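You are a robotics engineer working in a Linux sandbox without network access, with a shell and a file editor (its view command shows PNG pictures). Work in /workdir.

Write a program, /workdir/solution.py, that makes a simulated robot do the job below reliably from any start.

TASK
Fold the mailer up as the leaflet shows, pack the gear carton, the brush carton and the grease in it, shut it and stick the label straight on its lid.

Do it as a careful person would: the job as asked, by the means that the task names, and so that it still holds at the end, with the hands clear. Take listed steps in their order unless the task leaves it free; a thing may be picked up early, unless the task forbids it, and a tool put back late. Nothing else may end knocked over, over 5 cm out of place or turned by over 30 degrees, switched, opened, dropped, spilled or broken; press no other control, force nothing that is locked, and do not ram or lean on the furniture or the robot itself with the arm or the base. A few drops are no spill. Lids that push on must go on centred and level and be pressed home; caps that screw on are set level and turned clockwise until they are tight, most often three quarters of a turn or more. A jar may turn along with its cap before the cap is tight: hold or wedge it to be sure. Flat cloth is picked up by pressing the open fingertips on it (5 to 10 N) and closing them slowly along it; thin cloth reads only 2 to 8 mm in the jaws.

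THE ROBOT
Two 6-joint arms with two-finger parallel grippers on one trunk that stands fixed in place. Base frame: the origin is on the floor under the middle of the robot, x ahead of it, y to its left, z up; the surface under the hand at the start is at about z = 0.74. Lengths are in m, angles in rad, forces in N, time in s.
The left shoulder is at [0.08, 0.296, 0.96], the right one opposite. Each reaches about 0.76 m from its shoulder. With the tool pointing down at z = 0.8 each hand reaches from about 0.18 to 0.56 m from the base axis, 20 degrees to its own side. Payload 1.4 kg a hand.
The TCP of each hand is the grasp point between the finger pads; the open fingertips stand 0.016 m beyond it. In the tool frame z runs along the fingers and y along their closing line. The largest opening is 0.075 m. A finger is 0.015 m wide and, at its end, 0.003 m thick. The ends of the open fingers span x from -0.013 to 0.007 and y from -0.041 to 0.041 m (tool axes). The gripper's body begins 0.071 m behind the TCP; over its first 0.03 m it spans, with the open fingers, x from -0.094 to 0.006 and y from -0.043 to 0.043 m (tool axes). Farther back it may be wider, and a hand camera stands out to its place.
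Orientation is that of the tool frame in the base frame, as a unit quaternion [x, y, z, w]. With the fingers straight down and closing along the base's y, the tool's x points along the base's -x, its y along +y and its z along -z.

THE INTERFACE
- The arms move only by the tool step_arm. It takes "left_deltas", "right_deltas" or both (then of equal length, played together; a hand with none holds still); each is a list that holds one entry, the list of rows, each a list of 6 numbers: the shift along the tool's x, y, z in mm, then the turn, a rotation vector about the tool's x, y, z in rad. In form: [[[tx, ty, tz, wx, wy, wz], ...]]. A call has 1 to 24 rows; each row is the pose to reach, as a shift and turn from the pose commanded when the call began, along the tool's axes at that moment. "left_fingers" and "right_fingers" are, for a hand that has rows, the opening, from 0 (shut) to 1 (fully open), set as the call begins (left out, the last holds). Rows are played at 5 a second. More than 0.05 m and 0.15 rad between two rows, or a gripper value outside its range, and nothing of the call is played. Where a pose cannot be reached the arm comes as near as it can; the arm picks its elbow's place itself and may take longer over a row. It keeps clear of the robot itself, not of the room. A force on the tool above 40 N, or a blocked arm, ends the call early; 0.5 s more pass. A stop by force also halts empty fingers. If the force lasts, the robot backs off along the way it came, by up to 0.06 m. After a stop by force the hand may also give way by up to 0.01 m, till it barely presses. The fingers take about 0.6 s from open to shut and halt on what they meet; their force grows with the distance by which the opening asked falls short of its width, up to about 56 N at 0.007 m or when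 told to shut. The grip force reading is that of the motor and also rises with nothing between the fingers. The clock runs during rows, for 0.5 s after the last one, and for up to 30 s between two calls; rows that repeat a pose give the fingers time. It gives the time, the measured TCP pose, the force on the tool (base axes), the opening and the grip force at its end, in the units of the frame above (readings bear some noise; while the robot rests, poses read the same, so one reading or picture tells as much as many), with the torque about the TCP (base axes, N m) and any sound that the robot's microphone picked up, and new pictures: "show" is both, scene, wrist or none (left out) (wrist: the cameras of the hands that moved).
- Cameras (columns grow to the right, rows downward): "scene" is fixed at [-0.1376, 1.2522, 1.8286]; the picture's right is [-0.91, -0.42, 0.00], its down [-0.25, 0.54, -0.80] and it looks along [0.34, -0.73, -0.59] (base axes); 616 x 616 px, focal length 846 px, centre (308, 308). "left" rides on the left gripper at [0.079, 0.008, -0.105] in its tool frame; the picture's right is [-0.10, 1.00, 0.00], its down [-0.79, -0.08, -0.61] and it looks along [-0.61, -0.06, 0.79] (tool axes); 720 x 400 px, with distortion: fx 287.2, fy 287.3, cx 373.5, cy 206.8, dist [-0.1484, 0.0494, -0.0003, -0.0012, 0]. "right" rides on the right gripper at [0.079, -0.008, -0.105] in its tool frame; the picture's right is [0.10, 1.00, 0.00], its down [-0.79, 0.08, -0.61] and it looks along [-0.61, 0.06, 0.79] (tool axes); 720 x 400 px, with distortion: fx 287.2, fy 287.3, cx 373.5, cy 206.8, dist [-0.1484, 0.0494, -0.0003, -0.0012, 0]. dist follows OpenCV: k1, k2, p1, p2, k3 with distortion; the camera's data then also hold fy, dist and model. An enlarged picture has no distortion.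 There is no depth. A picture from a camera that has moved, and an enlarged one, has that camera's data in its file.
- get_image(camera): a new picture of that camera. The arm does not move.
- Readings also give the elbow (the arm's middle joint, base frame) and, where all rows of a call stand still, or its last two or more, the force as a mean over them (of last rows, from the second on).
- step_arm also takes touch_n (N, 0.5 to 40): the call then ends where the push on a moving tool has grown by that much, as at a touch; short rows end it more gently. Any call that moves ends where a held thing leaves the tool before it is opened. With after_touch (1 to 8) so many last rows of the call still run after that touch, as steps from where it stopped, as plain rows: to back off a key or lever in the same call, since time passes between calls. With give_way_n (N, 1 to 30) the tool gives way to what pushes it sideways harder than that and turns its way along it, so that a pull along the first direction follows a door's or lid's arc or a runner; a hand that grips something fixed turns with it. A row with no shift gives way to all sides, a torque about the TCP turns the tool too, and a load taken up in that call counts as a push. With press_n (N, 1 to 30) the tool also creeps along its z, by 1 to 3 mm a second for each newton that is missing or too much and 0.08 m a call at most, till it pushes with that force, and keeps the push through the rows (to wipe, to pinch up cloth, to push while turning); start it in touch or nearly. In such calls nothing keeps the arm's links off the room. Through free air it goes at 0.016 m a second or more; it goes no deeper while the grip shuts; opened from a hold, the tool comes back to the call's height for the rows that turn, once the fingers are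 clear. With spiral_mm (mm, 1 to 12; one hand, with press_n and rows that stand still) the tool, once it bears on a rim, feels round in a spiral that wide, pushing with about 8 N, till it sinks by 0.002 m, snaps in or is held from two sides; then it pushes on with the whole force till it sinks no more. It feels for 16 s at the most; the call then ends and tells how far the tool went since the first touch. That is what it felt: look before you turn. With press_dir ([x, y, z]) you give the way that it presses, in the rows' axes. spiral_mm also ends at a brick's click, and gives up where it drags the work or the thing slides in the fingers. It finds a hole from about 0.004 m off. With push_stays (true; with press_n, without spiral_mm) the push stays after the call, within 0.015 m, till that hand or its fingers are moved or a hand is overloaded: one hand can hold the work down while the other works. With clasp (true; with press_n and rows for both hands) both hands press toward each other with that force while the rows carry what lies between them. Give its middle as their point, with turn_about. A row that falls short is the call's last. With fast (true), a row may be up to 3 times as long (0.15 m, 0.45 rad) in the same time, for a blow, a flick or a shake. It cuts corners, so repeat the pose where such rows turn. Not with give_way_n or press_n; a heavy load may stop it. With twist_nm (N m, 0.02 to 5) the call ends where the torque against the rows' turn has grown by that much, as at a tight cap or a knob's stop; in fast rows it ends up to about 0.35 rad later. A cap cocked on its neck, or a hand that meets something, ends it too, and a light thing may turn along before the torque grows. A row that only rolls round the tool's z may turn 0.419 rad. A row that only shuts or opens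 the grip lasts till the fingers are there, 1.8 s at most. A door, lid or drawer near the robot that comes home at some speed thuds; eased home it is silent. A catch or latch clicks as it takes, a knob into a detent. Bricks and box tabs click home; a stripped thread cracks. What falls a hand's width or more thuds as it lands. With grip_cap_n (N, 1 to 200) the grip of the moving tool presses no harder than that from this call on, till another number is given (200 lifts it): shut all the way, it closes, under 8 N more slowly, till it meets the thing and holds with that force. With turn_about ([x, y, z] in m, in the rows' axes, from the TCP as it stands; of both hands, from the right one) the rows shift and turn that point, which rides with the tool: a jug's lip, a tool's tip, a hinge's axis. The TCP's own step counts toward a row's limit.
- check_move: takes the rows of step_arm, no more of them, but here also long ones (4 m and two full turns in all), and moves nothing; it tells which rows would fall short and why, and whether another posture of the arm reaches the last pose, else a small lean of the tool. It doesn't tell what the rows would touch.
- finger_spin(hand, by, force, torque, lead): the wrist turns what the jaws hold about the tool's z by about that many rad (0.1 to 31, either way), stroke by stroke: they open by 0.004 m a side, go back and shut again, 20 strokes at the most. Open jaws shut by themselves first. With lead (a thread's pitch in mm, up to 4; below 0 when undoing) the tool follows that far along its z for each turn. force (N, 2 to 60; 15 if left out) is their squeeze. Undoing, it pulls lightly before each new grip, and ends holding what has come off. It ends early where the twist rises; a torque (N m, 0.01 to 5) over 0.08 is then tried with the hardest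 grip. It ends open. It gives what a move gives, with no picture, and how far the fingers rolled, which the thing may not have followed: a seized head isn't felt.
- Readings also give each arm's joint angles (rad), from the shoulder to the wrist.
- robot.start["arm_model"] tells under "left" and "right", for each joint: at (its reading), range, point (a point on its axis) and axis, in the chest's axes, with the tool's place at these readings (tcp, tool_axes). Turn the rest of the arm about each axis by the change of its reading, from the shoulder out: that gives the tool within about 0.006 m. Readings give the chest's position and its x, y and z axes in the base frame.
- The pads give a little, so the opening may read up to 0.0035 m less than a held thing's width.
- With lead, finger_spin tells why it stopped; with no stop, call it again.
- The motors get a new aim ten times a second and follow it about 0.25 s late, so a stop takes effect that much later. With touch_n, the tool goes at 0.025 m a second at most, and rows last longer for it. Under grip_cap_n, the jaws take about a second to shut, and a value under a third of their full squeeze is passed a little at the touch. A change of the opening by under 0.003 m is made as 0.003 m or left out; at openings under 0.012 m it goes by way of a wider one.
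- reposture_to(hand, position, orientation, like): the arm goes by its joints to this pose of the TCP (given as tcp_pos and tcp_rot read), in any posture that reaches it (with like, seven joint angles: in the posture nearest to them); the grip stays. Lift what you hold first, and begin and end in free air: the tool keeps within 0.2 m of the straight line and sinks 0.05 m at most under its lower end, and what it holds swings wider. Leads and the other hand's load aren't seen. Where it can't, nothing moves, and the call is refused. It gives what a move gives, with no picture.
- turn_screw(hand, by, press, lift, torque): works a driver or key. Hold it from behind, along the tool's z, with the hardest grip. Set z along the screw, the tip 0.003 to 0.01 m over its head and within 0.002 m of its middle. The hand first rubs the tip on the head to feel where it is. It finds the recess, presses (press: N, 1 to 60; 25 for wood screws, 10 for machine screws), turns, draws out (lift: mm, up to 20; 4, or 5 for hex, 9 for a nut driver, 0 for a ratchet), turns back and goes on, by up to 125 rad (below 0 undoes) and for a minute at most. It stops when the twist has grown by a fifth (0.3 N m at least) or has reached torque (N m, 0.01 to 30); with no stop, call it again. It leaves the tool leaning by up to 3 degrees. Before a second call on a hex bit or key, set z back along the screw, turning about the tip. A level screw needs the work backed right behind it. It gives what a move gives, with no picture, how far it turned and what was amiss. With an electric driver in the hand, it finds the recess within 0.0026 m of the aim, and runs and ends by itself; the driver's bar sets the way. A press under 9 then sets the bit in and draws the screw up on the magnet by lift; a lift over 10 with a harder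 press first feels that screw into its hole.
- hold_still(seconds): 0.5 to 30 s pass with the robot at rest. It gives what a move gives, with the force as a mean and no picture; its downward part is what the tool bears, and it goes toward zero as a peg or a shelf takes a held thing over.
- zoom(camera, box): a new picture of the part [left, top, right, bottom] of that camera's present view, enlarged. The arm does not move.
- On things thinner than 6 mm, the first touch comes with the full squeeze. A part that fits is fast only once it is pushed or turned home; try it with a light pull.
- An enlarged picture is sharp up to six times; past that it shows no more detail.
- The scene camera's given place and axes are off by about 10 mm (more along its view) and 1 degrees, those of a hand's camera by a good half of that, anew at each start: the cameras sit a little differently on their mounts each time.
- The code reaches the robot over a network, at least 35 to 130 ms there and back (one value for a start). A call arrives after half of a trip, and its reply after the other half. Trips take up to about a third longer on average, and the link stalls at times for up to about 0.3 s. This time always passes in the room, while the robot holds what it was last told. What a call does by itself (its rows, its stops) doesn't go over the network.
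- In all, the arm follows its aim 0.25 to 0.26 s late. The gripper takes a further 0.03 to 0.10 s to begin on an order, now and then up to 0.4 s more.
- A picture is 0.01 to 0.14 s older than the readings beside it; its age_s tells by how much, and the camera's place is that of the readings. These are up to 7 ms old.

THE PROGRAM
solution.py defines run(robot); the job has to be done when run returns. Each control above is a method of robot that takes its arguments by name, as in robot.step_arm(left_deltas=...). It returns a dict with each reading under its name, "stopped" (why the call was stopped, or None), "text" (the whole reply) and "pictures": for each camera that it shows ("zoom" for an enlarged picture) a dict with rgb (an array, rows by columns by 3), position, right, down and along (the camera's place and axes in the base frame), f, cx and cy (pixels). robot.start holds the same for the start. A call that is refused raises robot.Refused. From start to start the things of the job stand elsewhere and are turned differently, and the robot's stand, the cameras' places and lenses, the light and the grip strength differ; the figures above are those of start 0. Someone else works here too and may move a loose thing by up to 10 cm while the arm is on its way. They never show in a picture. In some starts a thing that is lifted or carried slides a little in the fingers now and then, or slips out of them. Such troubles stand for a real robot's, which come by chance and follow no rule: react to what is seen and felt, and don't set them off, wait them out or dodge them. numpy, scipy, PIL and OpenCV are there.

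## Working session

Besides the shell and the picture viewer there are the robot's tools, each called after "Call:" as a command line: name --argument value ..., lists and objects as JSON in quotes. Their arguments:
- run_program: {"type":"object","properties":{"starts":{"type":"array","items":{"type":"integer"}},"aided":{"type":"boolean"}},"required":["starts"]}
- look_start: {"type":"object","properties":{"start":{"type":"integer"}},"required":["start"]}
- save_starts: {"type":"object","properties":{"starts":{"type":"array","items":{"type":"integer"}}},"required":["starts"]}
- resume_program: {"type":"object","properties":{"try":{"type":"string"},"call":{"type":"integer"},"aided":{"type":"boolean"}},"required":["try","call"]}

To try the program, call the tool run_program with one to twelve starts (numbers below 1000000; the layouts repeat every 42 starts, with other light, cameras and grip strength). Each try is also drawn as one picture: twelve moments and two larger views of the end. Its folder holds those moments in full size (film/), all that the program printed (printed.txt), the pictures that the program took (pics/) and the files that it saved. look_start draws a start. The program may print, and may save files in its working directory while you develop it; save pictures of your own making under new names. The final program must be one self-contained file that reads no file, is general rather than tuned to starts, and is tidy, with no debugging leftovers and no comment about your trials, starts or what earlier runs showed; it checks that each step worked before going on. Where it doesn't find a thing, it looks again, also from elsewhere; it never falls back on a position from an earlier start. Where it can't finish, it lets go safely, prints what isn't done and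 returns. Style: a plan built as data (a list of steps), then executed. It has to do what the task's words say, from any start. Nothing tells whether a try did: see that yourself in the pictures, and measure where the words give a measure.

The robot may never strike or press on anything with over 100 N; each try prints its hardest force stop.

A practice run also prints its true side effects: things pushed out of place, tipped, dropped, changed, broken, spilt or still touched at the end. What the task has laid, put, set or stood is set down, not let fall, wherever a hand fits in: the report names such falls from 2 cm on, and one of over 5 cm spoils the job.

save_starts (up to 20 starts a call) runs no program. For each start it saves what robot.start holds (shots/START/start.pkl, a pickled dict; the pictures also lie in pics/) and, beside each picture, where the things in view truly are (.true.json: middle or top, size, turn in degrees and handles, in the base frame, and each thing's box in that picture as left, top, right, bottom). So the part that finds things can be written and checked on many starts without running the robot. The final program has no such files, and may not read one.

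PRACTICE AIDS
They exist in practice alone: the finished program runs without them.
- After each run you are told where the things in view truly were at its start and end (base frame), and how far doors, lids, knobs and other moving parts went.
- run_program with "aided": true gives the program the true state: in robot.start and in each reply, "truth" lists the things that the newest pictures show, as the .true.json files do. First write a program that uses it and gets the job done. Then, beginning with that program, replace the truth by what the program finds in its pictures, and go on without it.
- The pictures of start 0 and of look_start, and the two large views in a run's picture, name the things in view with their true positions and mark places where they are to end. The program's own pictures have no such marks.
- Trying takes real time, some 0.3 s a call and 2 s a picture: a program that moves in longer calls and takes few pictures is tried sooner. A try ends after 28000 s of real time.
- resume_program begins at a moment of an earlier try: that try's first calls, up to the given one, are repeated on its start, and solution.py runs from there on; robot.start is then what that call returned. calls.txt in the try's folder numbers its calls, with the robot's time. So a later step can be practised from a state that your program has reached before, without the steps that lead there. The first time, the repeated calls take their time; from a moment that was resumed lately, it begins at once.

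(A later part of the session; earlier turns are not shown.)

```bash
cd /workdir && ls && ls src dev && wc -l src/*.py dev/*.py && cat src/a_math.py src/b_card.py
```

```text
__pycache__
dev
pics
runs
shots
solution.py
src
start0
v
dev:
base0.py
bot1.py
build.sh
cache
cal1.pkl
calx.pkl
coll.pkl
coll.py
coll2.pkl
coll3.pkl
dry.py
e1.py
e1_old.py
e2.py
e_tilt.py
geo.py
harness.py
job.py
k0.py
kin.py
last.sh
lay.py
lib.py
lib0.py
mont.py
outl.py
rect.py
survey.py
t1.py
t10.py
t2.py
t3.py
t4.py
t5.py
t6.py
t7.py
t8.py
t9.py
truth.py
vis0.py

src:
a_math.py
b_card.py
c_view.py
d_arm.py
e_calib.py
f_hand.py
g_fold.py
h_walls.py
i_sides.py
   109 src/a_math.py
   102 src/b_card.py
   153 src/c_view.py
   274 src/d_arm.py
   114 src/e_calib.py
    47 src/f_hand.py
   116 src/g_fold.py
    36 src/h_walls.py
   140 src/i_sides.py
    30 dev/base0.py
    38 dev/bot1.py
    23 dev/coll.py
    66 dev/dry.py
     8 dev/e1.py
    60 dev/e1_old.py
    25 dev/e2.py
    17 dev/e_tilt.py
    18 dev/geo.py
    65 dev/harness.py
    58 dev/job.py
    37 dev/k0.py
   108 dev/kin.py
    17 dev/lay.py
     6 dev/lib.py
    26 dev/lib0.py
    14 dev/mont.py
    13 dev/outl.py
    24 dev/rect.py
    10 dev/survey.py
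    13 dev/t1.py
    11 dev/t10.py
    24 dev/t2.py
    84 dev/t3.py
    10 dev/t4.py
    14 dev/t5.py
    15 dev/t6.py
    20 dev/t7.py
    16 dev/t8.py
    15 dev/t9.py
    26 dev/truth.py
    96 dev/vis0.py
  2098 total
import re
import time

import cv2
import numpy as np
from scipy.spatial.transform import Rotation

MM = 1e-3
HANDS = ("left", "right")
UP = np.array([0.0, 0.0, 1.0])
BENCH = 0.74


# ---------------------------------------------------------------- poses

def turn(vector):
    """Rotation matrix of a rotation vector."""
    return cv2.Rodrigues(np.asarray(vector, float))[0]


def rotvec(matrix):
    return Rotation.from_matrix(matrix).as_rotvec()


def pose(position=(0, 0, 0), rotation=None):
    out = np.eye(4)
    out[:3, 3] = position
    if rotation is not None:
        out[:3, :3] = rotation
    return out


def inverse(frame):
    return pose(-frame[:3, :3].T @ frame[:3, 3], frame[:3, :3].T)


def apply(frame, points):
    return np.asarray(points, float) @ frame[:3, :3].T + frame[:3, 3]


def nudge(six):
    """Pose made of a shift and a rotation vector."""
    return pose(six[:3], turn(six[3:]))


def twist(frame):
    return np.r_[frame[:3, 3], rotvec(frame[:3, :3])]


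def hinge(point, axis, angle):
    rotation = turn(np.asarray(axis, float) * angle)
    return pose(point - rotation @ point, rotation)


def blend(a, b, share):
    step = rotvec(a[:3, :3].T @ b[:3, :3])
    return pose(a[:3, 3] + share * (b[:3, 3] - a[:3, 3]), a[:3, :3] @ turn(step * share))


def unit(vector):
    vector = np.asarray(vector, float)
    return vector / np.linalg.norm(vector, axis=-1, keepdims=True)


def flat_pose(x, y, yaw, z=0.0):
    return pose([x, y, z], turn(UP * yaw))


def heading(frame):
    return np.arctan2(frame[1, 0], frame[0, 0])


def wrap(angle, period=2 * np.pi):
    return (angle + period / 2) % period - period / 2


class Chain:
    """Kinematics of one arm in the base frame."""

    def __init__(self, model, chest):
        self.used = [k for k, axis in enumerate(model["axis"]) if np.any(axis)]
        self.axis = unit(np.array(model["axis"])[self.used] @ chest[:3, :3].T)
        self.point = apply(chest, np.array(model["point"])[self.used])
        self.at = np.array(model["at"])[self.used]
        self.low, self.high = np.array(model["range"])[self.used].T
        u, _, vt = np.linalg.svd(np.array(model["tool_axes"]).T)
        self.tool = chest @ pose(model["tcp"], u @ vt)

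    def forward(self, q):
        """Tool pose, and a point on and the direction of each joint's axis."""
        frame, points, axes = np.eye(4), [], []
        for point, axis, angle in zip(self.point, self.axis, q - self.at):
            points.append(apply(frame, point))
            axes.append(frame[:3, :3] @ axis)
            frame = frame @ hinge(point, axis, angle)
        return frame @ self.tool, np.array(points), np.array(axes)

    def solve(self, target, q):
        """Joint angles near q for a tool pose, and their distance from the joints' ends."""
        q = np.array(q, float)
        for _ in range(40):
            tool, points, axes = self.forward(q)
            error = np.r_[target[:3, 3] - tool[:3, 3], 0.2 * rotvec(target[:3, :3] @ tool[:3, :3].T)]
            if np.linalg.norm(error) < 2e-5:
                return q, min((q - self.low).min(), (self.high - q).min())
            jacobian = np.vstack([np.cross(axes, tool[:3, 3] - points).T, 0.2 * axes.T])
            step = np.linalg.solve(jacobian.T @ jacobian + 1e-5 * np.eye(6), jacobian.T @ error)
            q += step * min(1.0, 0.4 / np.abs(step).max())
        return q, -1.0


# ---------------------------------------------------------------- the mailer's cutting pattern
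# Box frame: x to the box's right, y from its front to its back, z up, origin in the middle of the floor panel.

CARD = 2.8 * MM
HALF_LENGTH, HALF_DEPTH, WALL = 93.2, 56.5, 58.0


def _mirror(points, sx=1, sy=1):
    points = [(sx * x, sy * y) for x, y in points]
    return points if sx * sy > 0 else points[::-1]


def _symmetric(right_half):
    return right_half + _mirror(right_half, sx=-1)


def _pattern():
    """name: (parent, point on the crease, crease axis, outline), in mm, outlines anticlockwise."""
    notch = [(9.3 * np.sin(a), -113.9 + 9.3 * np.cos(a)) for a in np.linspace(0.15, np.pi / 2, 5)]
    ear = [(90, 59.4), (136.8, 59.4), (141, 63.6), (141, 96.4), (116.6, 110.3), (90, 112)]
    outer = [(93.2, -56.5), (97.5, -57.5), (151.3, -57.5), (151.3, 57.5), (97.5, 57.5), (93.2, 56.5)]
    top = [(151.3, -53.5), (158.1, -53.2), (158.1, 53.2), (151.3, 53.5)]
    tabs = [(212.3, -50.5), (212.3, -40.2), (215.2, -38.5), (215.2, -20.5), (212.3, -18.6)]
    inner = [(158.1, -53.2)] + tabs + _mirror(tabs, sy=-1) + [(158.1, 53.2)]
    wing = [(82.2, 117.1), (89.2, 118.2), (97.9, 122), (106.3, 128.4), (114.5, 137.8), (122.6, 149.2),
            (130.5, 163.1), (130.5, 199.9), (82.2, 217.3)]
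    tuck = [(77.2, 224.2), (77.2, 253.2), (75.8, 261.9), (70.8, 269.4), (63.7, 274.1), (54.5, 275.5)]
    panels = {
        "floor": (None, None, None, _symmetric([(93.2, -56.5), (93.2, 56.5)])),
        "front": ("floor", (0, -56.5), (-1, 0), _symmetric(notch + [(90, -113.9), (90, -56.5)])),
        "back": ("floor", (0, 56.5), (1, 0), _symmetric([(90, 56.5), (90, 114.5)])),
        "lid": ("back", (0, 114.5), (1, 0), _symmetric([(82.2, 114.5), (82.2, 224.2)])),
        "tuck": ("lid", (0, 224.2), (1, 0), _symmetric(tuck)),
    }
    for s, side in ((1, "right"), (-1, "left")):
        axis = (0, -s)
        panels[side + " front ear"] = ("front", (90 * s, 0), axis, _mirror(ear, s, -1))
        panels[side + " back ear"] = ("back", (90 * s, 0), axis, _mirror(ear, s))
        panels[side + " outer"] = ("floor", (93.2 * s, 0), axis, _mirror(outer, s))
        panels[side + " top"] = (side + " outer", (151.3 * s, 0), axis, _mirror(top, s))
        panels[side + " inner"] = (side + " top", (158.1 * s, 0), axis, _mirror(inner, s))
        panels[side + " wing"] = ("lid", (82.2 * s, 0), axis, _mirror(wing, s))
    return panels


PANELS = _pattern()
CREASES = [name for name in PANELS if name != "floor"]
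SLOTS = [_mirror([(83.8, 17.8), (88.3, 17.8), (88.3, 41.3), (83.8, 41.3)], sx, sy)
         for sx in (1, -1) for sy in (1, -1)]


def panel_frames(angles):
    """For crease angles in degrees: each panel's map from the flat pattern to the box frame."""
    frames = {"floor": np.eye(4)}
    for name in CREASES:
        parent, point, axis, _ = PANELS[name]
        fold = hinge(np.r_[point, 0] * MM, np.r_[axis, 0], np.radians(angles.get(name, 0.0)))
        frames[name] = frames[parent] @ fold
    return frames


def _inside(outline, points):
    """Which of these 2-D points lie within the polygon."""
    a = np.asarray(outline, float)
    b = np.roll(a, -1, 0)
    x, y = points[:, :1], points[:, 1:2]
    rise = np.where(b[:, 1] == a[:, 1], 1e-9, b[:, 1] - a[:, 1])
    crossing = ((a[:, 1] > y) != (b[:, 1] > y)) & (x < a[:, 0] + (y - a[:, 1]) * (b[:, 0] - a[:, 0]) / rise)
    return crossing.sum(1) % 2 == 1


def _edge_samples(outline, spacing):
    """Points along a polygon and their outward normals."""
    a = np.asarray(outline, float)
    points, normals = [], []
    for p, q in zip(a, np.roll(a, -1, 0)):
        count = int(np.linalg.norm(q - p) / spacing)
        for k in range(count):
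            points.append(p + (q - p) * (k + 0.5) / count)
            normals.append(unit([q[1] - p[1], p[0] - q[0]]))
    return np.reshape(points, (-1, 2)), np.reshape(normals, (-1, 2))


def _blank_rim(spacing=4.0):
    """The flat blank's free edges, slots included, on its upper face."""
    points, normals = [], []
    for *_, outline in PANELS.values():
        p, n = _edge_samples(outline, spacing)
        free = ~np.any([_inside(other[3], p + gap * n) for other in PANELS.values() for gap in (1, 4, 7)], 0)
        points.append(p[free])
        normals.append(n[free])
    for slot in SLOTS:
        p, n = _edge_samples(slot, spacing)
        points.append(p)
        normals.append(-n)
    points, normals = np.vstack(points), np.vstack(normals)
    return np.c_[points * MM, np.full(len(points), CARD / 2)], np.c_[normals, np.zeros(len(points))]


RIM_POINTS, RIM_NORMALS = _blank_rim()
```

```bash
cd /workdir && cat src/d_arm.py src/f_hand.py
```

```text
# ---------------------------------------------------------------- the arms and their errors
# The motors' readings miss the real hand by millimetres and degrees. Each arm gets a model of that:
# joint offsets, sag, small shifts of each joint's axis and of the camera, fitted to pictures of the blank.

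TIP = pose([-0.001, 0, 0.016])
DEG = np.pi / 180
ERROR_MEAN = np.r_[np.zeros(6), np.array([0, 0.03, 0.015, 0.28, 0.46, 0]) * DEG,
                   0, 0, -0.002, 0, -0.85 * DEG, 0, np.zeros(36)]
ERROR_SPREAD = np.r_[0.01, 0.01, 0.012, 0.06, 0.035, 0.045, np.array([1e-3, 0.02, 0.02, 0.06, 0.08, 1e-3]) * DEG,
                     0.014, 0.005, 0.003, 0.004, 0.005, 0.01,
                     np.ravel([[shift * MM] * 3 + [6e-4] * 3 for shift in (0.3, 1.8, 2.2, 0.5, 0.6)]),
                     [0.0045] * 3, [0.004] * 3]
PLAY = np.array([0, 0, 0, 0.1, 0.07, 0]) * DEG
STIFFNESS = np.array([80.0, 80, 80, 10, 10, 10])
FRICTION = np.array([0.13, 0.23, 0.18, 0.1, 0.25, 0.18]) * DEG
NO_PUSH = np.zeros(3)


class Failed(Exception):
    """A step did not work out."""


class Arm:
    def __init__(self, name, start):
        self.name = name
        self.side = 1 if name == "left" else -1
        chest = pose(start["chest position"], turn(rotvec(np.array(start["chest axes"]).T)))
        self.chain = Chain(start["arm_model"][name], chest)
        self.real = Chain(start["arm_model"][name], chest)
        self.take_reading(start)
        self.mount = inverse(self.read) @ View(start["pictures"][name]).frame
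        self.set_errors(ERROR_MEAN.copy())
        self.resync()

    def take_reading(self, reply):
        rotation = Rotation.from_quat(reply[self.name + "_tcp_rot"]).as_matrix()
        self.read = pose(reply[self.name + "_tcp_pos"], rotation)
        self.q = self.chain.solve(self.read, np.array(reply[self.name + "_joint angles"])[self.chain.used])[0]
        self.width = reply[self.name + "_gripper_width"]

    def resync(self):
        """Take the present pose for the commanded one."""
        self.command, self.q_command, self.q_aim, self.lead = self.read, self.q, self.q, np.zeros(6)
        self.aim, self.push = self.tip, NO_PUSH

    def set_errors(self, errors):
        self.errors = errors
        frame = np.eye(4)
        for k, (point, axis) in enumerate(zip(self.chain.point, self.chain.axis)):
            frame = frame @ pose(point) @ nudge(errors[12 + 6 * k:18 + 6 * k]) @ pose(-point)
            self.real.point[k], self.real.axis[k] = apply(frame, point), frame[:3, :3] @ axis
            frame = frame @ hinge(point, axis, errors[k])
        self.real.tool = frame @ self.chain.tool @ TIP
        self.camera = inverse(TIP) @ self.mount @ nudge(errors[-6:])

    def weight_torques(self, q):
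        tool, points, axes = self.chain.forward(q)
        centres = [(points[k] + points[k + 1]) / 2 for k in (1, 2, 3)] + [points[5], apply(tool, [-0.04, 0, -0.1])]
        torques = np.zeros(6)
        for k, (centre, mass) in enumerate(zip(centres, (1.2, 1.0, 0.45, 0.4, 0.7)), 2):
            lever = centre - points[:k]
            torques[:k] -= 9.81 * mass * (axes[:k, 0] * lever[:, 1] - axes[:k, 1] * lever[:, 0])
        return torques

    def sag(self, q):
        torques = self.weight_torques(q)
        return self.errors[6:12] * torques + PLAY * np.tanh(torques / 0.05)

    def tip_at(self, q):
        """Real pose of the fingertips' middle for these joint readings."""
        return self.real.forward(q + self.sag(q))[0]

    @property
    def strain(self):
        """The joints' torques against what the hand touches."""
        return STIFFNESS * (self.q_command - self.lead - self.q)

    @property
    def tip(self):
        return self.tip_at(self.q - self.errors[6:12] * self.strain)

    def levers(self, q):
        """Joint torques for each newton at the fingertips."""
        tool, points, axes = self.chain.forward(q)
        return np.cross(axes, apply(tool, TIP[:3, 3]) - points)

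    @property
    def force(self):
        """The force with which the fingertips push, from the joints' give."""
        weights = 1 / (STIFFNESS * FRICTION.clip(0.2 * DEG))
        return np.linalg.lstsq(self.levers(self.q) * weights[:, None], self.strain * weights, rcond=None)[0]

    def joints_for(self, tip, near):
        """Joint readings that bring the real fingertips to this pose, and their margin to the joints' ends."""
        q, margin = self.real.solve(tip, near)
        return q - self.sag(q), margin

    def order(self, q, push):
        """The tool pose to command next, leading the joints by their friction and by their give under the push."""
        self.lead = np.clip(self.lead + 2 * (q - self.q_aim), -FRICTION, FRICTION)
        self.q_aim, self.aim, self.push = q, self.tip_at(q), push
        self.q_command = q + self.lead + (1 / STIFFNESS + self.errors[6:12]) * (self.levers(q) @ push)
        self.command = self.chain.forward(self.q_command)[0]
        return self.command

    def camera_model(self, q):
        """The real camera pose, with its derivatives (in its own axes) by the errors and by the joints."""
        tip, points, axes = self.real.forward(q + self.sag(q))
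        frame = tip @ self.camera
        back, lever = frame[:3, :3].T, frame[:3, 3] - points
        joints = np.vstack([back @ np.cross(axes, lever).T, back @ axes.T])
        columns = [joints, joints * self.weight_torques(q)]
        link = np.eye(3)
        for k in range(6):
            columns.append(np.block([[back @ link, back @ np.cross(link.T, lever[k]).T],
                                     [np.zeros((3, 3)), back @ link]]))
            link = turn(axes[k] * (q[k] - self.chain.at[k] + self.errors[k])) @ link
        return frame, np.hstack(columns + [np.eye(6)]), joints


class Survey:
    """Fits both arms' errors, the scene camera's pose and the blank's places to all sightings of the flat blank."""

    def __init__(self, arms, scene_frame):
        self.arms, self.given = arms, scene_frame
        self.scene_error = np.zeros(6)
        self.places, self.sightings = [], []

    @property
    def scene(self):
        return self.given @ nudge(self.scene_error)

    def blank(self, index=-1):
        return flat_pose(*self.places[index], BENCH + CARD / 2)

    def new_place(self, frame):
        self.places.append(np.r_[frame[:2, 3], heading(frame)])

    def add(self, camera, in_box, covariance):
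        q = self.arms[camera].q.copy() if camera in HANDS else None
        self.sightings.append((camera, q, len(self.places) - 1, in_box, covariance))

    def solve(self, rounds=3):
        n = len(ERROR_MEAN)
        slots = {"left": slice(0, n), "right": slice(n, 2 * n), "scene": slice(2 * n, 2 * n + 6)}
        spread = np.r_[ERROR_SPREAD, ERROR_SPREAD, [0.01] * 3, [0.012] * 3, np.ones(3 * len(self.places))]
        for _ in range(rounds):
            x = np.r_[self.arms["left"].errors, self.arms["right"].errors, self.scene_error, np.ravel(self.places)]
            normal = np.diag(spread ** -2)
            pull = normal @ (np.r_[ERROR_MEAN, ERROR_MEAN, np.zeros(6), np.ravel(self.places)] - x)
            for camera, q, place, in_box, covariance in self.sightings:
                jacobian = np.zeros((6, len(x)))
                noise = covariance + np.diag([3e-4] * 3 + [6e-4] * 3) ** 2
                if camera == "scene":
                    frame, jacobian[:, slots[camera]] = self.scene, np.eye(6)
                else:
                    frame, jacobian[:, slots[camera]], joints = self.arms[camera].camera_model(q)
                    noise = noise + (joints * (np.array([1.6, 0.4, 0.1, 0.7, 0.4, 0.3]) * 1e-3) ** 2) @ joints.T
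                blank, back = self.blank(place), frame[:3, :3].T
                first = 2 * n + 6 + 3 * place
                jacobian[:3, first:first + 2] = -back[:, :2]
                jacobian[:, first + 2] = -np.r_[back @ np.cross(UP, frame[:3, 3] - blank[:3, 3]), back @ UP]
                error = twist(inverse(frame) @ blank @ in_box)
                weight = np.linalg.inv(noise)
                if len(self.sightings) > 8 and np.linalg.norm(error[:3]) < 0.015:
                    weight /= 1 + error @ weight @ error / 40
                normal += jacobian.T @ weight @ jacobian
                pull += jacobian.T @ weight @ error
            x += np.linalg.solve(normal, pull)
            for name in HANDS:
                self.arms[name].set_errors(x[slots[name]])
            self.scene_error, self.places = x[slots["scene"]], list(x[2 * n + 6:].reshape(-1, 3))
        self.covariance = np.linalg.inv(normal)
        for arm in self.arms.values():
            arm.aim = arm.tip_at(arm.q_aim)


def tool_axes(facing, lean=0.0, towards=0.0):
    """Fingers down with the camera looking to the heading facing, then the tips leant out to a heading (degrees)."""
    upright = turn(UP * facing * DEG) @ np.diag([-1.0, 1.0, -1.0])
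    return turn(np.array([np.sin(towards * DEG), -np.cos(towards * DEG), 0]) * lean * DEG) @ upright


def waypoints(path):
    """A path as a list of (pose, push)."""
    return [point if isinstance(point, tuple) else (point, NO_PUSH)
            for point in (path if isinstance(path, list) else [path])]


class Rig:
    """The robot, driven by real fingertip poses."""

    def __init__(self, robot):
        self.robot = robot
        self.arms = {name: Arm(name, robot.start) for name in HANDS}
        self.reply = robot.start

    def note(self, reply):
        self.reply = reply
        for arm in self.arms.values():
            arm.take_reading(reply)
        return reply

    def look(self, camera):
        return View(self.robot.get_image(camera=camera)["pictures"][camera])

    def zoom(self, camera, box):
        return View(self.robot.zoom(camera=camera, box=[int(v) for v in box])["pictures"]["zoom"])

    def rows(self, paths, pace):
        """Each hand's joints and push, row by row; raises Failed where a row can't be reached."""
        paths = {name: waypoints(path) for name, path in paths.items()}
        last = {name: (self.arms[name].aim, self.arms[name].push) for name in paths}
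        joints = {name: self.arms[name].q_aim for name in paths}
        rows = []
        for k in range(max(len(path) for path in paths.values())):
            goal = {name: path[min(k, len(path) - 1)] for name, path in paths.items()}
            count = 1
            for name in paths:
                step = twist(inverse(last[name][0]) @ goal[name][0])
                needs = (np.linalg.norm(step[:3]) / pace, np.linalg.norm(step[3:]) / min(0.11, 10 * pace),
                         np.linalg.norm(goal[name][1] - last[name][1]) / 2.5)
                count = max(count, int(np.ceil(max(needs) - 0.05)))
            for share in np.arange(1, count + 1) / count:
                row = {}
                for name in paths:
                    (a, push_a), (b, push_b) = last[name], goal[name]
                    joints[name], margin = self.arms[name].joints_for(blend(a, b, share), joints[name])
                    if margin < 0.03:
                        raise Failed(f"the {name} hand can't reach {np.round(b[:3, 3], 3)}")
                    row[name] = joints[name], push_a + share * (push_b - push_a)
                rows.append(row)
            last = goal
        return rows

    def move(self, paths, pace=0.03, fingers=None, rest=1, carrying=False, **options):
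        """Follow lists of fingertip poses, each with a push if need be, at pace metres a row.
        Card that brushes both fingers passes for a held thing; unless carrying, its leaving stops nothing."""
        rows, brushes = self.rows(paths, pace), 4
        rows += [rows[-1]] * rest
        for name, width in (fingers or {}).items():
            options[name + "_fingers"] = float(np.clip(width / 0.075, 0, 1))
        while rows:
            size = int(np.ceil(len(rows) / np.ceil(len(rows) / 24)))
            for name in paths:
                arm = self.arms[name]
                origin = inverse(arm.command)
                deltas = [twist(origin @ arm.order(*row[name])) for row in rows[:size]]
                options[name + "_deltas"] = [np.round(np.array(deltas) / [MM, MM, MM, 1, 1, 1], 5).tolist()]
            reply = self.note(self.robot.step_arm(**options))
            stop = reply["stopped"] or ("a hand fell short of its path" if "out of reach" in reply["text"] else "")
            if stop:
                for name in paths:
                    self.arms[name].resync()
                row = re.search(r"row (\d+)", stop)
                if carrying or not row or "left the tool" not in stop or not brushes:
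                    raise Failed(stop)
                size, brushes = max(int(row.group(1)) - 2, 0), brushes - 1
            rows = rows[size:]
        return reply

    def wait(self, seconds):
        self.note(self.robot.hold_still(seconds=seconds))

    def settle(self, name, target, within=0.7 * MM, tries=4):
        """Bring a free hand onto the target in spite of the joints' friction."""
        arm = self.arms[name]
        for _ in range(tries):
            miss = target[:3, 3] - arm.tip[:3, 3]
            if np.linalg.norm(miss) < within:
                break
            self.move({name: pose(arm.aim[:3, 3] + miss, target[:3, :3])}, 0.004)


# ---------------------------------------------------------------- hand poses at the box
# Places are in mm in the box frame, z above the bench. Side 1 is as written, side -1 its mirror image.

CREASE_MOMENT = 0.8
WORKER = {1: "right", -1: "left"}
HOLDER = {1: "left", -1: "right"}
SECTIONS = np.array([(0, -5, 6, 2.5), (30, -36, 8, 6), (48, -52, 8, 14), (66, -95, 8, 24), (87, -95, 8, 24)])


def finger_points(width=0.0):
    """Points on both fingers in the fingertip frame."""
    points = []
    for up in np.r_[0:30:1.5, 30:88:4]:
        x0, x1, thick = (np.interp(up, SECTIONS[:, 0], SECTIONS[:, k]) for k in (1, 2, 3))
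        points += [(x, s * (width / MM / 2 + y), -up) for x in np.linspace(x0, x1, 4) for y in (0, thick) for s in (1, -1)]
    return np.array(points) * MM


def hand_axes(side, facing, pitch=0.0, roll=0.0):
    """Tool axes in the box frame. Facing 0 looks to the back, 90 to the left; pitch leans the fingertips
    the way the hand faces, roll to the left of that."""
    upright = turn(UP * (90 + side * facing) * DEG) @ np.diag([-1.0, 1.0, -1.0])
    return upright @ turn([-side * roll * DEG, 0, 0]) @ turn([0, -pitch * DEG, 0])


def hand_at(side, x, y, z, axes, point=(0, 0)):
    """Fingertip pose in the box frame that puts this point of the fingertips at the place."""
    place = np.array([side * x, y, z]) * MM - UP * CARD / 2
    return pose(place, hand_axes(side, *axes)) @ pose([-point[0] * MM, -side * point[1] * MM, 0])


def behind(frame, panel, side, spot, edge, axes):
    """Fingertip pose at which the shut fingers touch a panel's outer face. The tips aim at a spot of the flat
    pattern, or nearer to the edge beyond it where the edge would else meet the fingers high up."""
    for x, y in np.linspace(spot, edge, 30):
        tip = pose(apply(frame, [side * x * MM, y * MM, 0]), hand_axes(side, *axes))
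        points = apply(inverse(frame) @ tip, SHUT_FINGERS)
        depth = np.where(_inside(PANELS[panel][3], points[:, :2] / MM), points[:, 2], -1.0)
        if SHUT_FINGERS[depth.argmax(), 2] > -23 * MM:
            break
    tip[:3, 3] -= frame[:3, 2] * (depth.max() + CARD / 2)
    return tip


SHUT_FINGERS = finger_points()
```

```bash
cd /workdir && cat src/g_fold.py src/h_walls.py src/i_sides.py
```

```text
# ---------------------------------------------------------------- folding

BRIDGE = (-90, 32, 0)
CORNER = (6, 0)


class Move:
    """Paths of the hands in the box frame, with the pace and the options to play them by."""

    def __init__(self, paths, pace=0.03, fingers=None, dwell=0.0, exact=False, **options):
        self.paths = {name: waypoints(path) for name, path in paths.items()}
        self.pace, self.fingers, self.dwell, self.exact, self.options = pace, fingers, dwell, exact, options


def to_world(job, path):
    """A path of poses, or poses with pushes, from the box frame to the base frame."""
    return [(job.box @ tip, job.box[:3, :3] @ push) for tip, push in waypoints(path)]


def go(job, paths, pace=0.03, fingers=None, **options):
    return job.rig.move({name: to_world(job, path) for name, path in paths.items()}, pace, fingers, **options)


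def play(job, moves):
    for move in moves:
        go(job, move.paths, move.pace, move.fingers, **move.options)
        if move.exact:
            for name, path in move.paths.items():
                finish_push(job, name, *path[-1])
        if move.dwell:
            job.rig.wait(move.dwell)
        job.rep('.', *move.paths)


def finish_push(job, name, tip, push):
    """Get the fingers right to the end of a push."""
    arm, way, aim = job.rig.arms[name], unit(push), tip
    for _ in range(3):
        short = (tip - inverse(job.box) @ arm.tip)[:3, 3] @ way
        if abs(short) < 0.8 * MM:
            break
        aim = pose(np.clip(short, -0.006, 0.006) * way) @ aim
        go(job, {name: (aim, push)})


def raised(tip, rise):
    return pose(tip[:3, 3] + UP * rise * MM, tip[:3, :3])


def shifted(tip, side, x, y, z):
    return pose(np.array([side * x, y, z]) * MM) @ tip


def press(newtons):
    return np.array([0.0, 0.0, -newtons])


def slack(path):
    return [tip for tip, _ in path]


def spring_back(peak):
    return 0.6 * (peak - 8)


def grip_bridge(job, name, side, x):
    """Pinch the card between two slots, with the fingertips' corners in the slots."""
    arm = job.rig.arms[name]
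    down = hand_at(side, x + 0.8, 0, 2, BRIDGE, CORNER)
    go(job, {name: [raised(down, 70), raised(down, 8)]}, fingers={name: 0.055})
    offset = np.zeros(3)
    for _ in range(3):
        aim = pose(offset) @ down
        go(job, {name: [raised(aim, 6), aim, (aim, press(6))]}, 0.005)
        miss = (down - inverse(job.box) @ arm.tip)[:3, 3] * [1, 1, 0]
        job.rep('bridge', name)
        if abs(miss[0]) < 1.5 * MM:
            break
        offset += miss
    go(job, {name: (aim, press(6))}, fingers={name: 0.0}, grip_cap_n=35, rest=8)
    job.rep('pinched', name)
    if not 0.031 < arm.width < 0.037:
        raise Failed("the fingers missed the slots")
    job.grip = hand_at(side, x + 0.8, 0, 0.5, BRIDGE, CORNER)
    go(job, {name: job.grip})


def tilted(y, angle):
    """The box tilted about a line on the bench that runs across it."""
    return hinge(np.array([0, y * MM, -CARD / 2]), [1, 0, 0], angle * DEG)


def arc(angles, crease, side, contact, first, last, force=0.0, grip=0.0):
    """Path that folds a crease from one angle to another by pushing on a panel.
    While the panel is low, a push toward the crease keeps its edge from sliding down the finger."""
    panel, spot, edge, stances = contact
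    path = []
    for angle in np.linspace(first, last, int(np.ceil(abs(last - first) / 8)) + 1):
        frame = panel_frames({**angles, crease: angle})[panel]
        axes = [np.interp(angle, list(stances), values) for values in zip(*stances.values())]
        inward = np.cross(frame[:3, :3] @ np.r_[PANELS[crease][2], 0], frame[:3, 2])
        push = force * frame[:3, 2] + grip * max(np.cos(angle * DEG), 0) * inward
        path.append((behind(frame, panel, side, spot, edge, axes), push))
    return path


def hold_down(name, tip, width, newtons=15):
    """Pin the card to the bench with both fingertips."""
    return [Move({name: [raised(tip, 80), raised(tip, 8)]}, fingers={name: width * MM}, grip_cap_n=200),
            Move({name: [tip, (tip, press(newtons))]}, 0.006)]


def lift_off(name, tip):
    return [Move({name: [tip, raised(tip, 8)]}, 0.006), Move({name: raised(tip, 80)})]


def floor_hold(side):
    return hand_at(side, -30, 29, 3, (-90, 35, 0), CORNER)


def chain_hold(side):
    return hand_at(side, -190, 0, 3, (0, 15, 0), CORNER)


def front_moves(angles, side, peak):
    """The finger's flank pushes the wall's edge until the wall is steep, then the fingertips press it down."""
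    name, now = WORKER[side], angles["front"]
    contact = ("front", (45, -104), (45, -113), {30: (90, 30, -22), 100: (90, 30, -5)})
    path = arc(angles, "front", side, contact, now, peak, 2.6, 3.0)
    first = shifted(path[0][0], side, 0, -8, -2)
    back = slack(arc(angles, "front", side, contact, peak - 6, spring_back(peak) - 15))
    return [Move({name: [raised(first, 70), raised(first, 8), first]}, fingers={name: 0.0}),
            Move({name: [path[0][0]] + path[:2]}, 0.005), Move({name: path[2:4]}, 0.006), Move({name: path[4:8]}, 0.006),
            Move({name: path[8:]}, 0.007, exact=True, dwell=3),
            Move({name: back + [raised(back[-1], 50)]}, 0.015)]


def back_moves(angles, side, peak):
    """The finger lifts the tuck from its side, and from upright on presses the lid."""
    name, now = WORKER[side], angles["back"]
    stances = {27: (0, 10, 55), 90: (30, 10, 30), 150: (50, 0, 20)}
    tuck, lid = ("tuck", (55, 242), (77, 242), stances), ("lid", (50, 185), (82, 222), stances)
    first = arc(angles, "back", side, tuck, now - 7, now - 7)[0][0]
    away = shifted(first, side, 45, 0, 10)
    rise = arc({**angles, "lid": 6}, "back", side, tuck, now, 92, 0.8)
    over = arc({**angles, "lid": 4}, "back", side, lid, 112, peak, 1.1)
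    back = slack(arc(angles, "back", side, lid, peak - 6, spring_back(peak) - 15))
    return [Move({name: [raised(away, 60), away, first]}, fingers={name: 0.0}),
            Move({name: rise}, 0.018), Move({name: over}, 0.018, exact=True, dwell=3),
            Move({name: back + [shifted(back[-1], side, 60, 0, 20)]}, 0.025)]


def wall_grip(side):
    return hand_at(side, -52, -HALF_DEPTH, 37, (-90, 30, 0))


def take_wall_moves(angles, side):
    """Pinch the front wall near the holder's end of it, and stand the box firmly on the bench."""
    name, grip = HOLDER[side], wall_grip(side)
    over = shifted(grip, side, 0, -50 * np.cos(angles["front"] * DEG), 0)
    return [Move({name: [raised(over, 80), raised(over, 30)]}, fingers={name: 0.032}, grip_cap_n=200),
            Move({name: over}, 0.01),
            Move({name: [blend(over, grip, 0.5), grip]}, 0.002, fingers={name: 0.0}, rest=4),
            Move({name: (grip, press(8))}, 0.005)]


def leave_wall_moves(side):
    name, grip = HOLDER[side], wall_grip(side)
    return [Move({name: grip}), Move({name: grip}, fingers={name: 0.028}, rest=2),
            Move({name: [raised(grip, 30), raised(grip, 80)]}, 0.02)]


def side_hold(side):
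    return hand_at(side, -128, 0, 3, (-90, 25, 0), CORNER)


def ear_moves(angles, side, end, peak):
    """Push an ear round from its outer face, far enough for it to spring back to square."""
    name, ear = WORKER[side], f"{WORKER[side]} {end} ear"
    sign = 1 if end == "back" else -1
    stances = {0: (-50, -15, 30), 80: (-50, -12, 30), 145: (-55, 0, 42)} if end == "back" else {0: (-48, -10, 15), 90: (-55, 0, 15)}
    contact = (ear, (127, 90 * sign), (127, 103 * sign), stances)
    path = arc(angles, ear, side, contact, angles[ear], peak, 1.1)
    back = slack(arc(angles, ear, side, contact, peak - 8, spring_back(peak) - 25))
    first = shifted(path[0][0], side, 0, 9 * sign, 0)
    if end == "back":
        way_in = [shifted(first, side, 60, -25, 70), shifted(first, side, 45, 0, 25), shifted(first, side, 25, 0, 3)]
    else:
        way_in = [raised(first, 70)]
    return [Move({name: way_in + [first]}, 0.02, fingers={name: 0.0}),
            Move({name: path}, 0.008, exact=True, dwell=2),
            Move({name: back + [shifted(back[-1], side, 20, -15 * sign, 45)]}, 0.012)]


def ear_grip(side, angles=None):
    """The holder's grip on its back ear: with the ear at these angles, or with ear and wall square."""
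    ear = f"{HOLDER[side]} back ear"
    square = panel_frames({"back": 90, ear: 90})[ear]
    grip = hand_at(side, -90, 22, 34, (0, 47, 0))
    return grip if angles is None else panel_frames(angles)[ear] @ inverse(square) @ grip


def take_ear_moves(angles, side):
    """Pinch a back ear and pull the back wall upright by it."""
    name, ear = HOLDER[side], f"{HOLDER[side]} back ear"
    over = ear_grip(side, angles)
    path = [ear_grip(side, {"back": back, ear: angles[ear]}) for back in np.linspace(angles["back"], 89, 4)]
    return [Move({name: [raised(over, 90), raised(over, 35)]}, fingers={name: 0.028}, grip_cap_n=200),
            Move({name: over}, 0.01), Move({name: over}, fingers={name: 0.0}, rest=4),
            Move({name: [(tip, press(3)) for tip in path] + [(path[-1], press(8))]}, 0.005)]


def side_contact(side):
    return WORKER[side] + " inner", (190, -6), (212, -6), {15: (0, 25, 40), 50: (0, 30, 42), 90: (0, 38, 22)}


def raise_side_moves(angles, side, grip):
    """The holder rocks the box up so that a finger gets under the side flap's end and swings it upright."""
    worker, holder = WORKER[side], HOLDER[side]
    reach = HALF_LENGTH if angles[holder + " outer"] > 20 else 214
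    rocked = hinge(np.array([-side * reach * MM, 0, -CARD / 2]), [0, -side, 0], np.arcsin(40 / (213 + reach)))
    path = arc(angles, worker + " outer", side, side_contact(side), 18, 97, 0.9, 0.4)
    back = slack(arc(angles, worker + " outer", side, side_contact(side), 85, 35))
    under = shifted(path[0][0], side, 5, 0, 0)
    away = shifted(under, side, 28, 0, 0)
    return [Move({worker: [raised(away, 90), raised(away, 40)]}, fingers={worker: 0.0}),
            Move({holder: [grip, rocked @ grip]}, 0.005),
            Move({worker: [away, under]}, 0.01),
            Move({holder: [grip, (grip, press(8))], worker: path[0]}, 0.004),
            Move({worker: path}, 0.014, dwell=2),
            Move({worker: back}, 0.025)]


def roll_side_moves(angles, side):
    """One finger rolls the inner wall over and down, the other comes down behind the outer wall; then they shut."""
    name, wide = WORKER[side], 52

    def rolling(roll, width=wide, reach=191):
        top = min(0.7 * roll, 88)
        frame = panel_frames({name + " outer": 91, name + " top": top, name + " inner": roll - top})[name + " inner"]
        x, _, z = apply(frame, np.array([side * reach, 0, -1.4]) * MM) / MM + [0, 0, 1.4]
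        pad = side * x + np.interp(roll, (60, 110), (2.5, 0))
        tip = hand_at(side, pad, -6, z, (0, 38, np.interp(roll, (0, 70), (22, 0))), (3, width / 2))
        return tip, np.interp(roll, (0, 40), (1, 2.2)) * frame[:3, 2] if roll < 125 else press(2.5)

    def astride(width, z):
        return hand_at(side, 96.5 - width / 2, -6, z, (0, 38, 0), (3, 0)), press(1.5)

    flat = {**angles, name + " top": 0, name + " inner": 0}
    rise = [(tip @ pose([0, -side * wide / 2 * MM, 0]), push)
            for tip, push in arc(flat, name + " outer", side, side_contact(side), angles[name + " outer"] - 7, 91, 0.8)]
    first, shut = rise[0][0], astride(13, 14)[0]
    return [Move({name: [shifted(first, side, 45, 0, 45), shifted(first, side, 25, 0, 15), first]},
                 fingers={name: wide * MM}, grip_cap_n=200),
            Move({name: rise}, 0.014),
            Move({name: [rolling(roll) for roll in range(10, 51, 10)]}, 0.007),
            Move({name: [rolling(roll) for roll in range(60, 101, 10)]}, 0.007),
            Move({name: rolling(120, 48, 195)}, 0.005, fingers={name: 0.048}),
            Move({name: rolling(138, 42, 200)}, 0.005, fingers={name: 0.042}),
            Move({name: rolling(152, 36, 206)}, 0.005, fingers={name: 0.036}),
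            Move({name: astride(27, 13)}, 0.003, fingers={name: 0.027}),
            Move({name: astride(19, 13)}, 0.003, fingers={name: 0.019}),
            Move({name: astride(14, 13)}, 0.003, fingers={name: 0.014}),
            Move({name: astride(13, 13)}, fingers={name: 0.0}, grip_cap_n=20, rest=5),
            Move({name: shut}, fingers={name: 0.03}, grip_cap_n=200, rest=2),
            Move({name: [raised(shut, 55), raised(shut, 100)]}, 0.02)]


def click_moves(side):
    """Press the rolled wall's top till its tabs are home."""
    name, top = WORKER[side], hand_at(side, 87.5, -18, 60, (-55, 15, 0), (2, 0))
    return [Move({name: raised(top, 45)}, fingers={name: 0.0}),
            Move({name: [raised(top, 8), top, (top, press(20))]}, 0.006, rest=4)] + lift_off(name, top)


def side_grip(side):
    return hand_at(side, -90, -6, 30, (0, 38, 0), (3, 0))


def take_side_moves(side):
    """Pinch the finished side wall."""
    name, grip = HOLDER[side], side_grip(side)
    return [Move({name: [raised(grip, 90), raised(grip, 40)]}, fingers={name: 0.03}, grip_cap_n=200),
            Move({name: grip}, 0.012), Move({name: grip}, fingers={name: 0.0}, rest=4),
            Move({name: (grip, press(8))})]


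def let_go_moves(name, grip):
    return [Move({name: grip}), Move({name: grip}, fingers={name: 0.028}, rest=2),
            Move({name: [raised(grip, 35), raised(grip, 90)]}, 0.02)]
```

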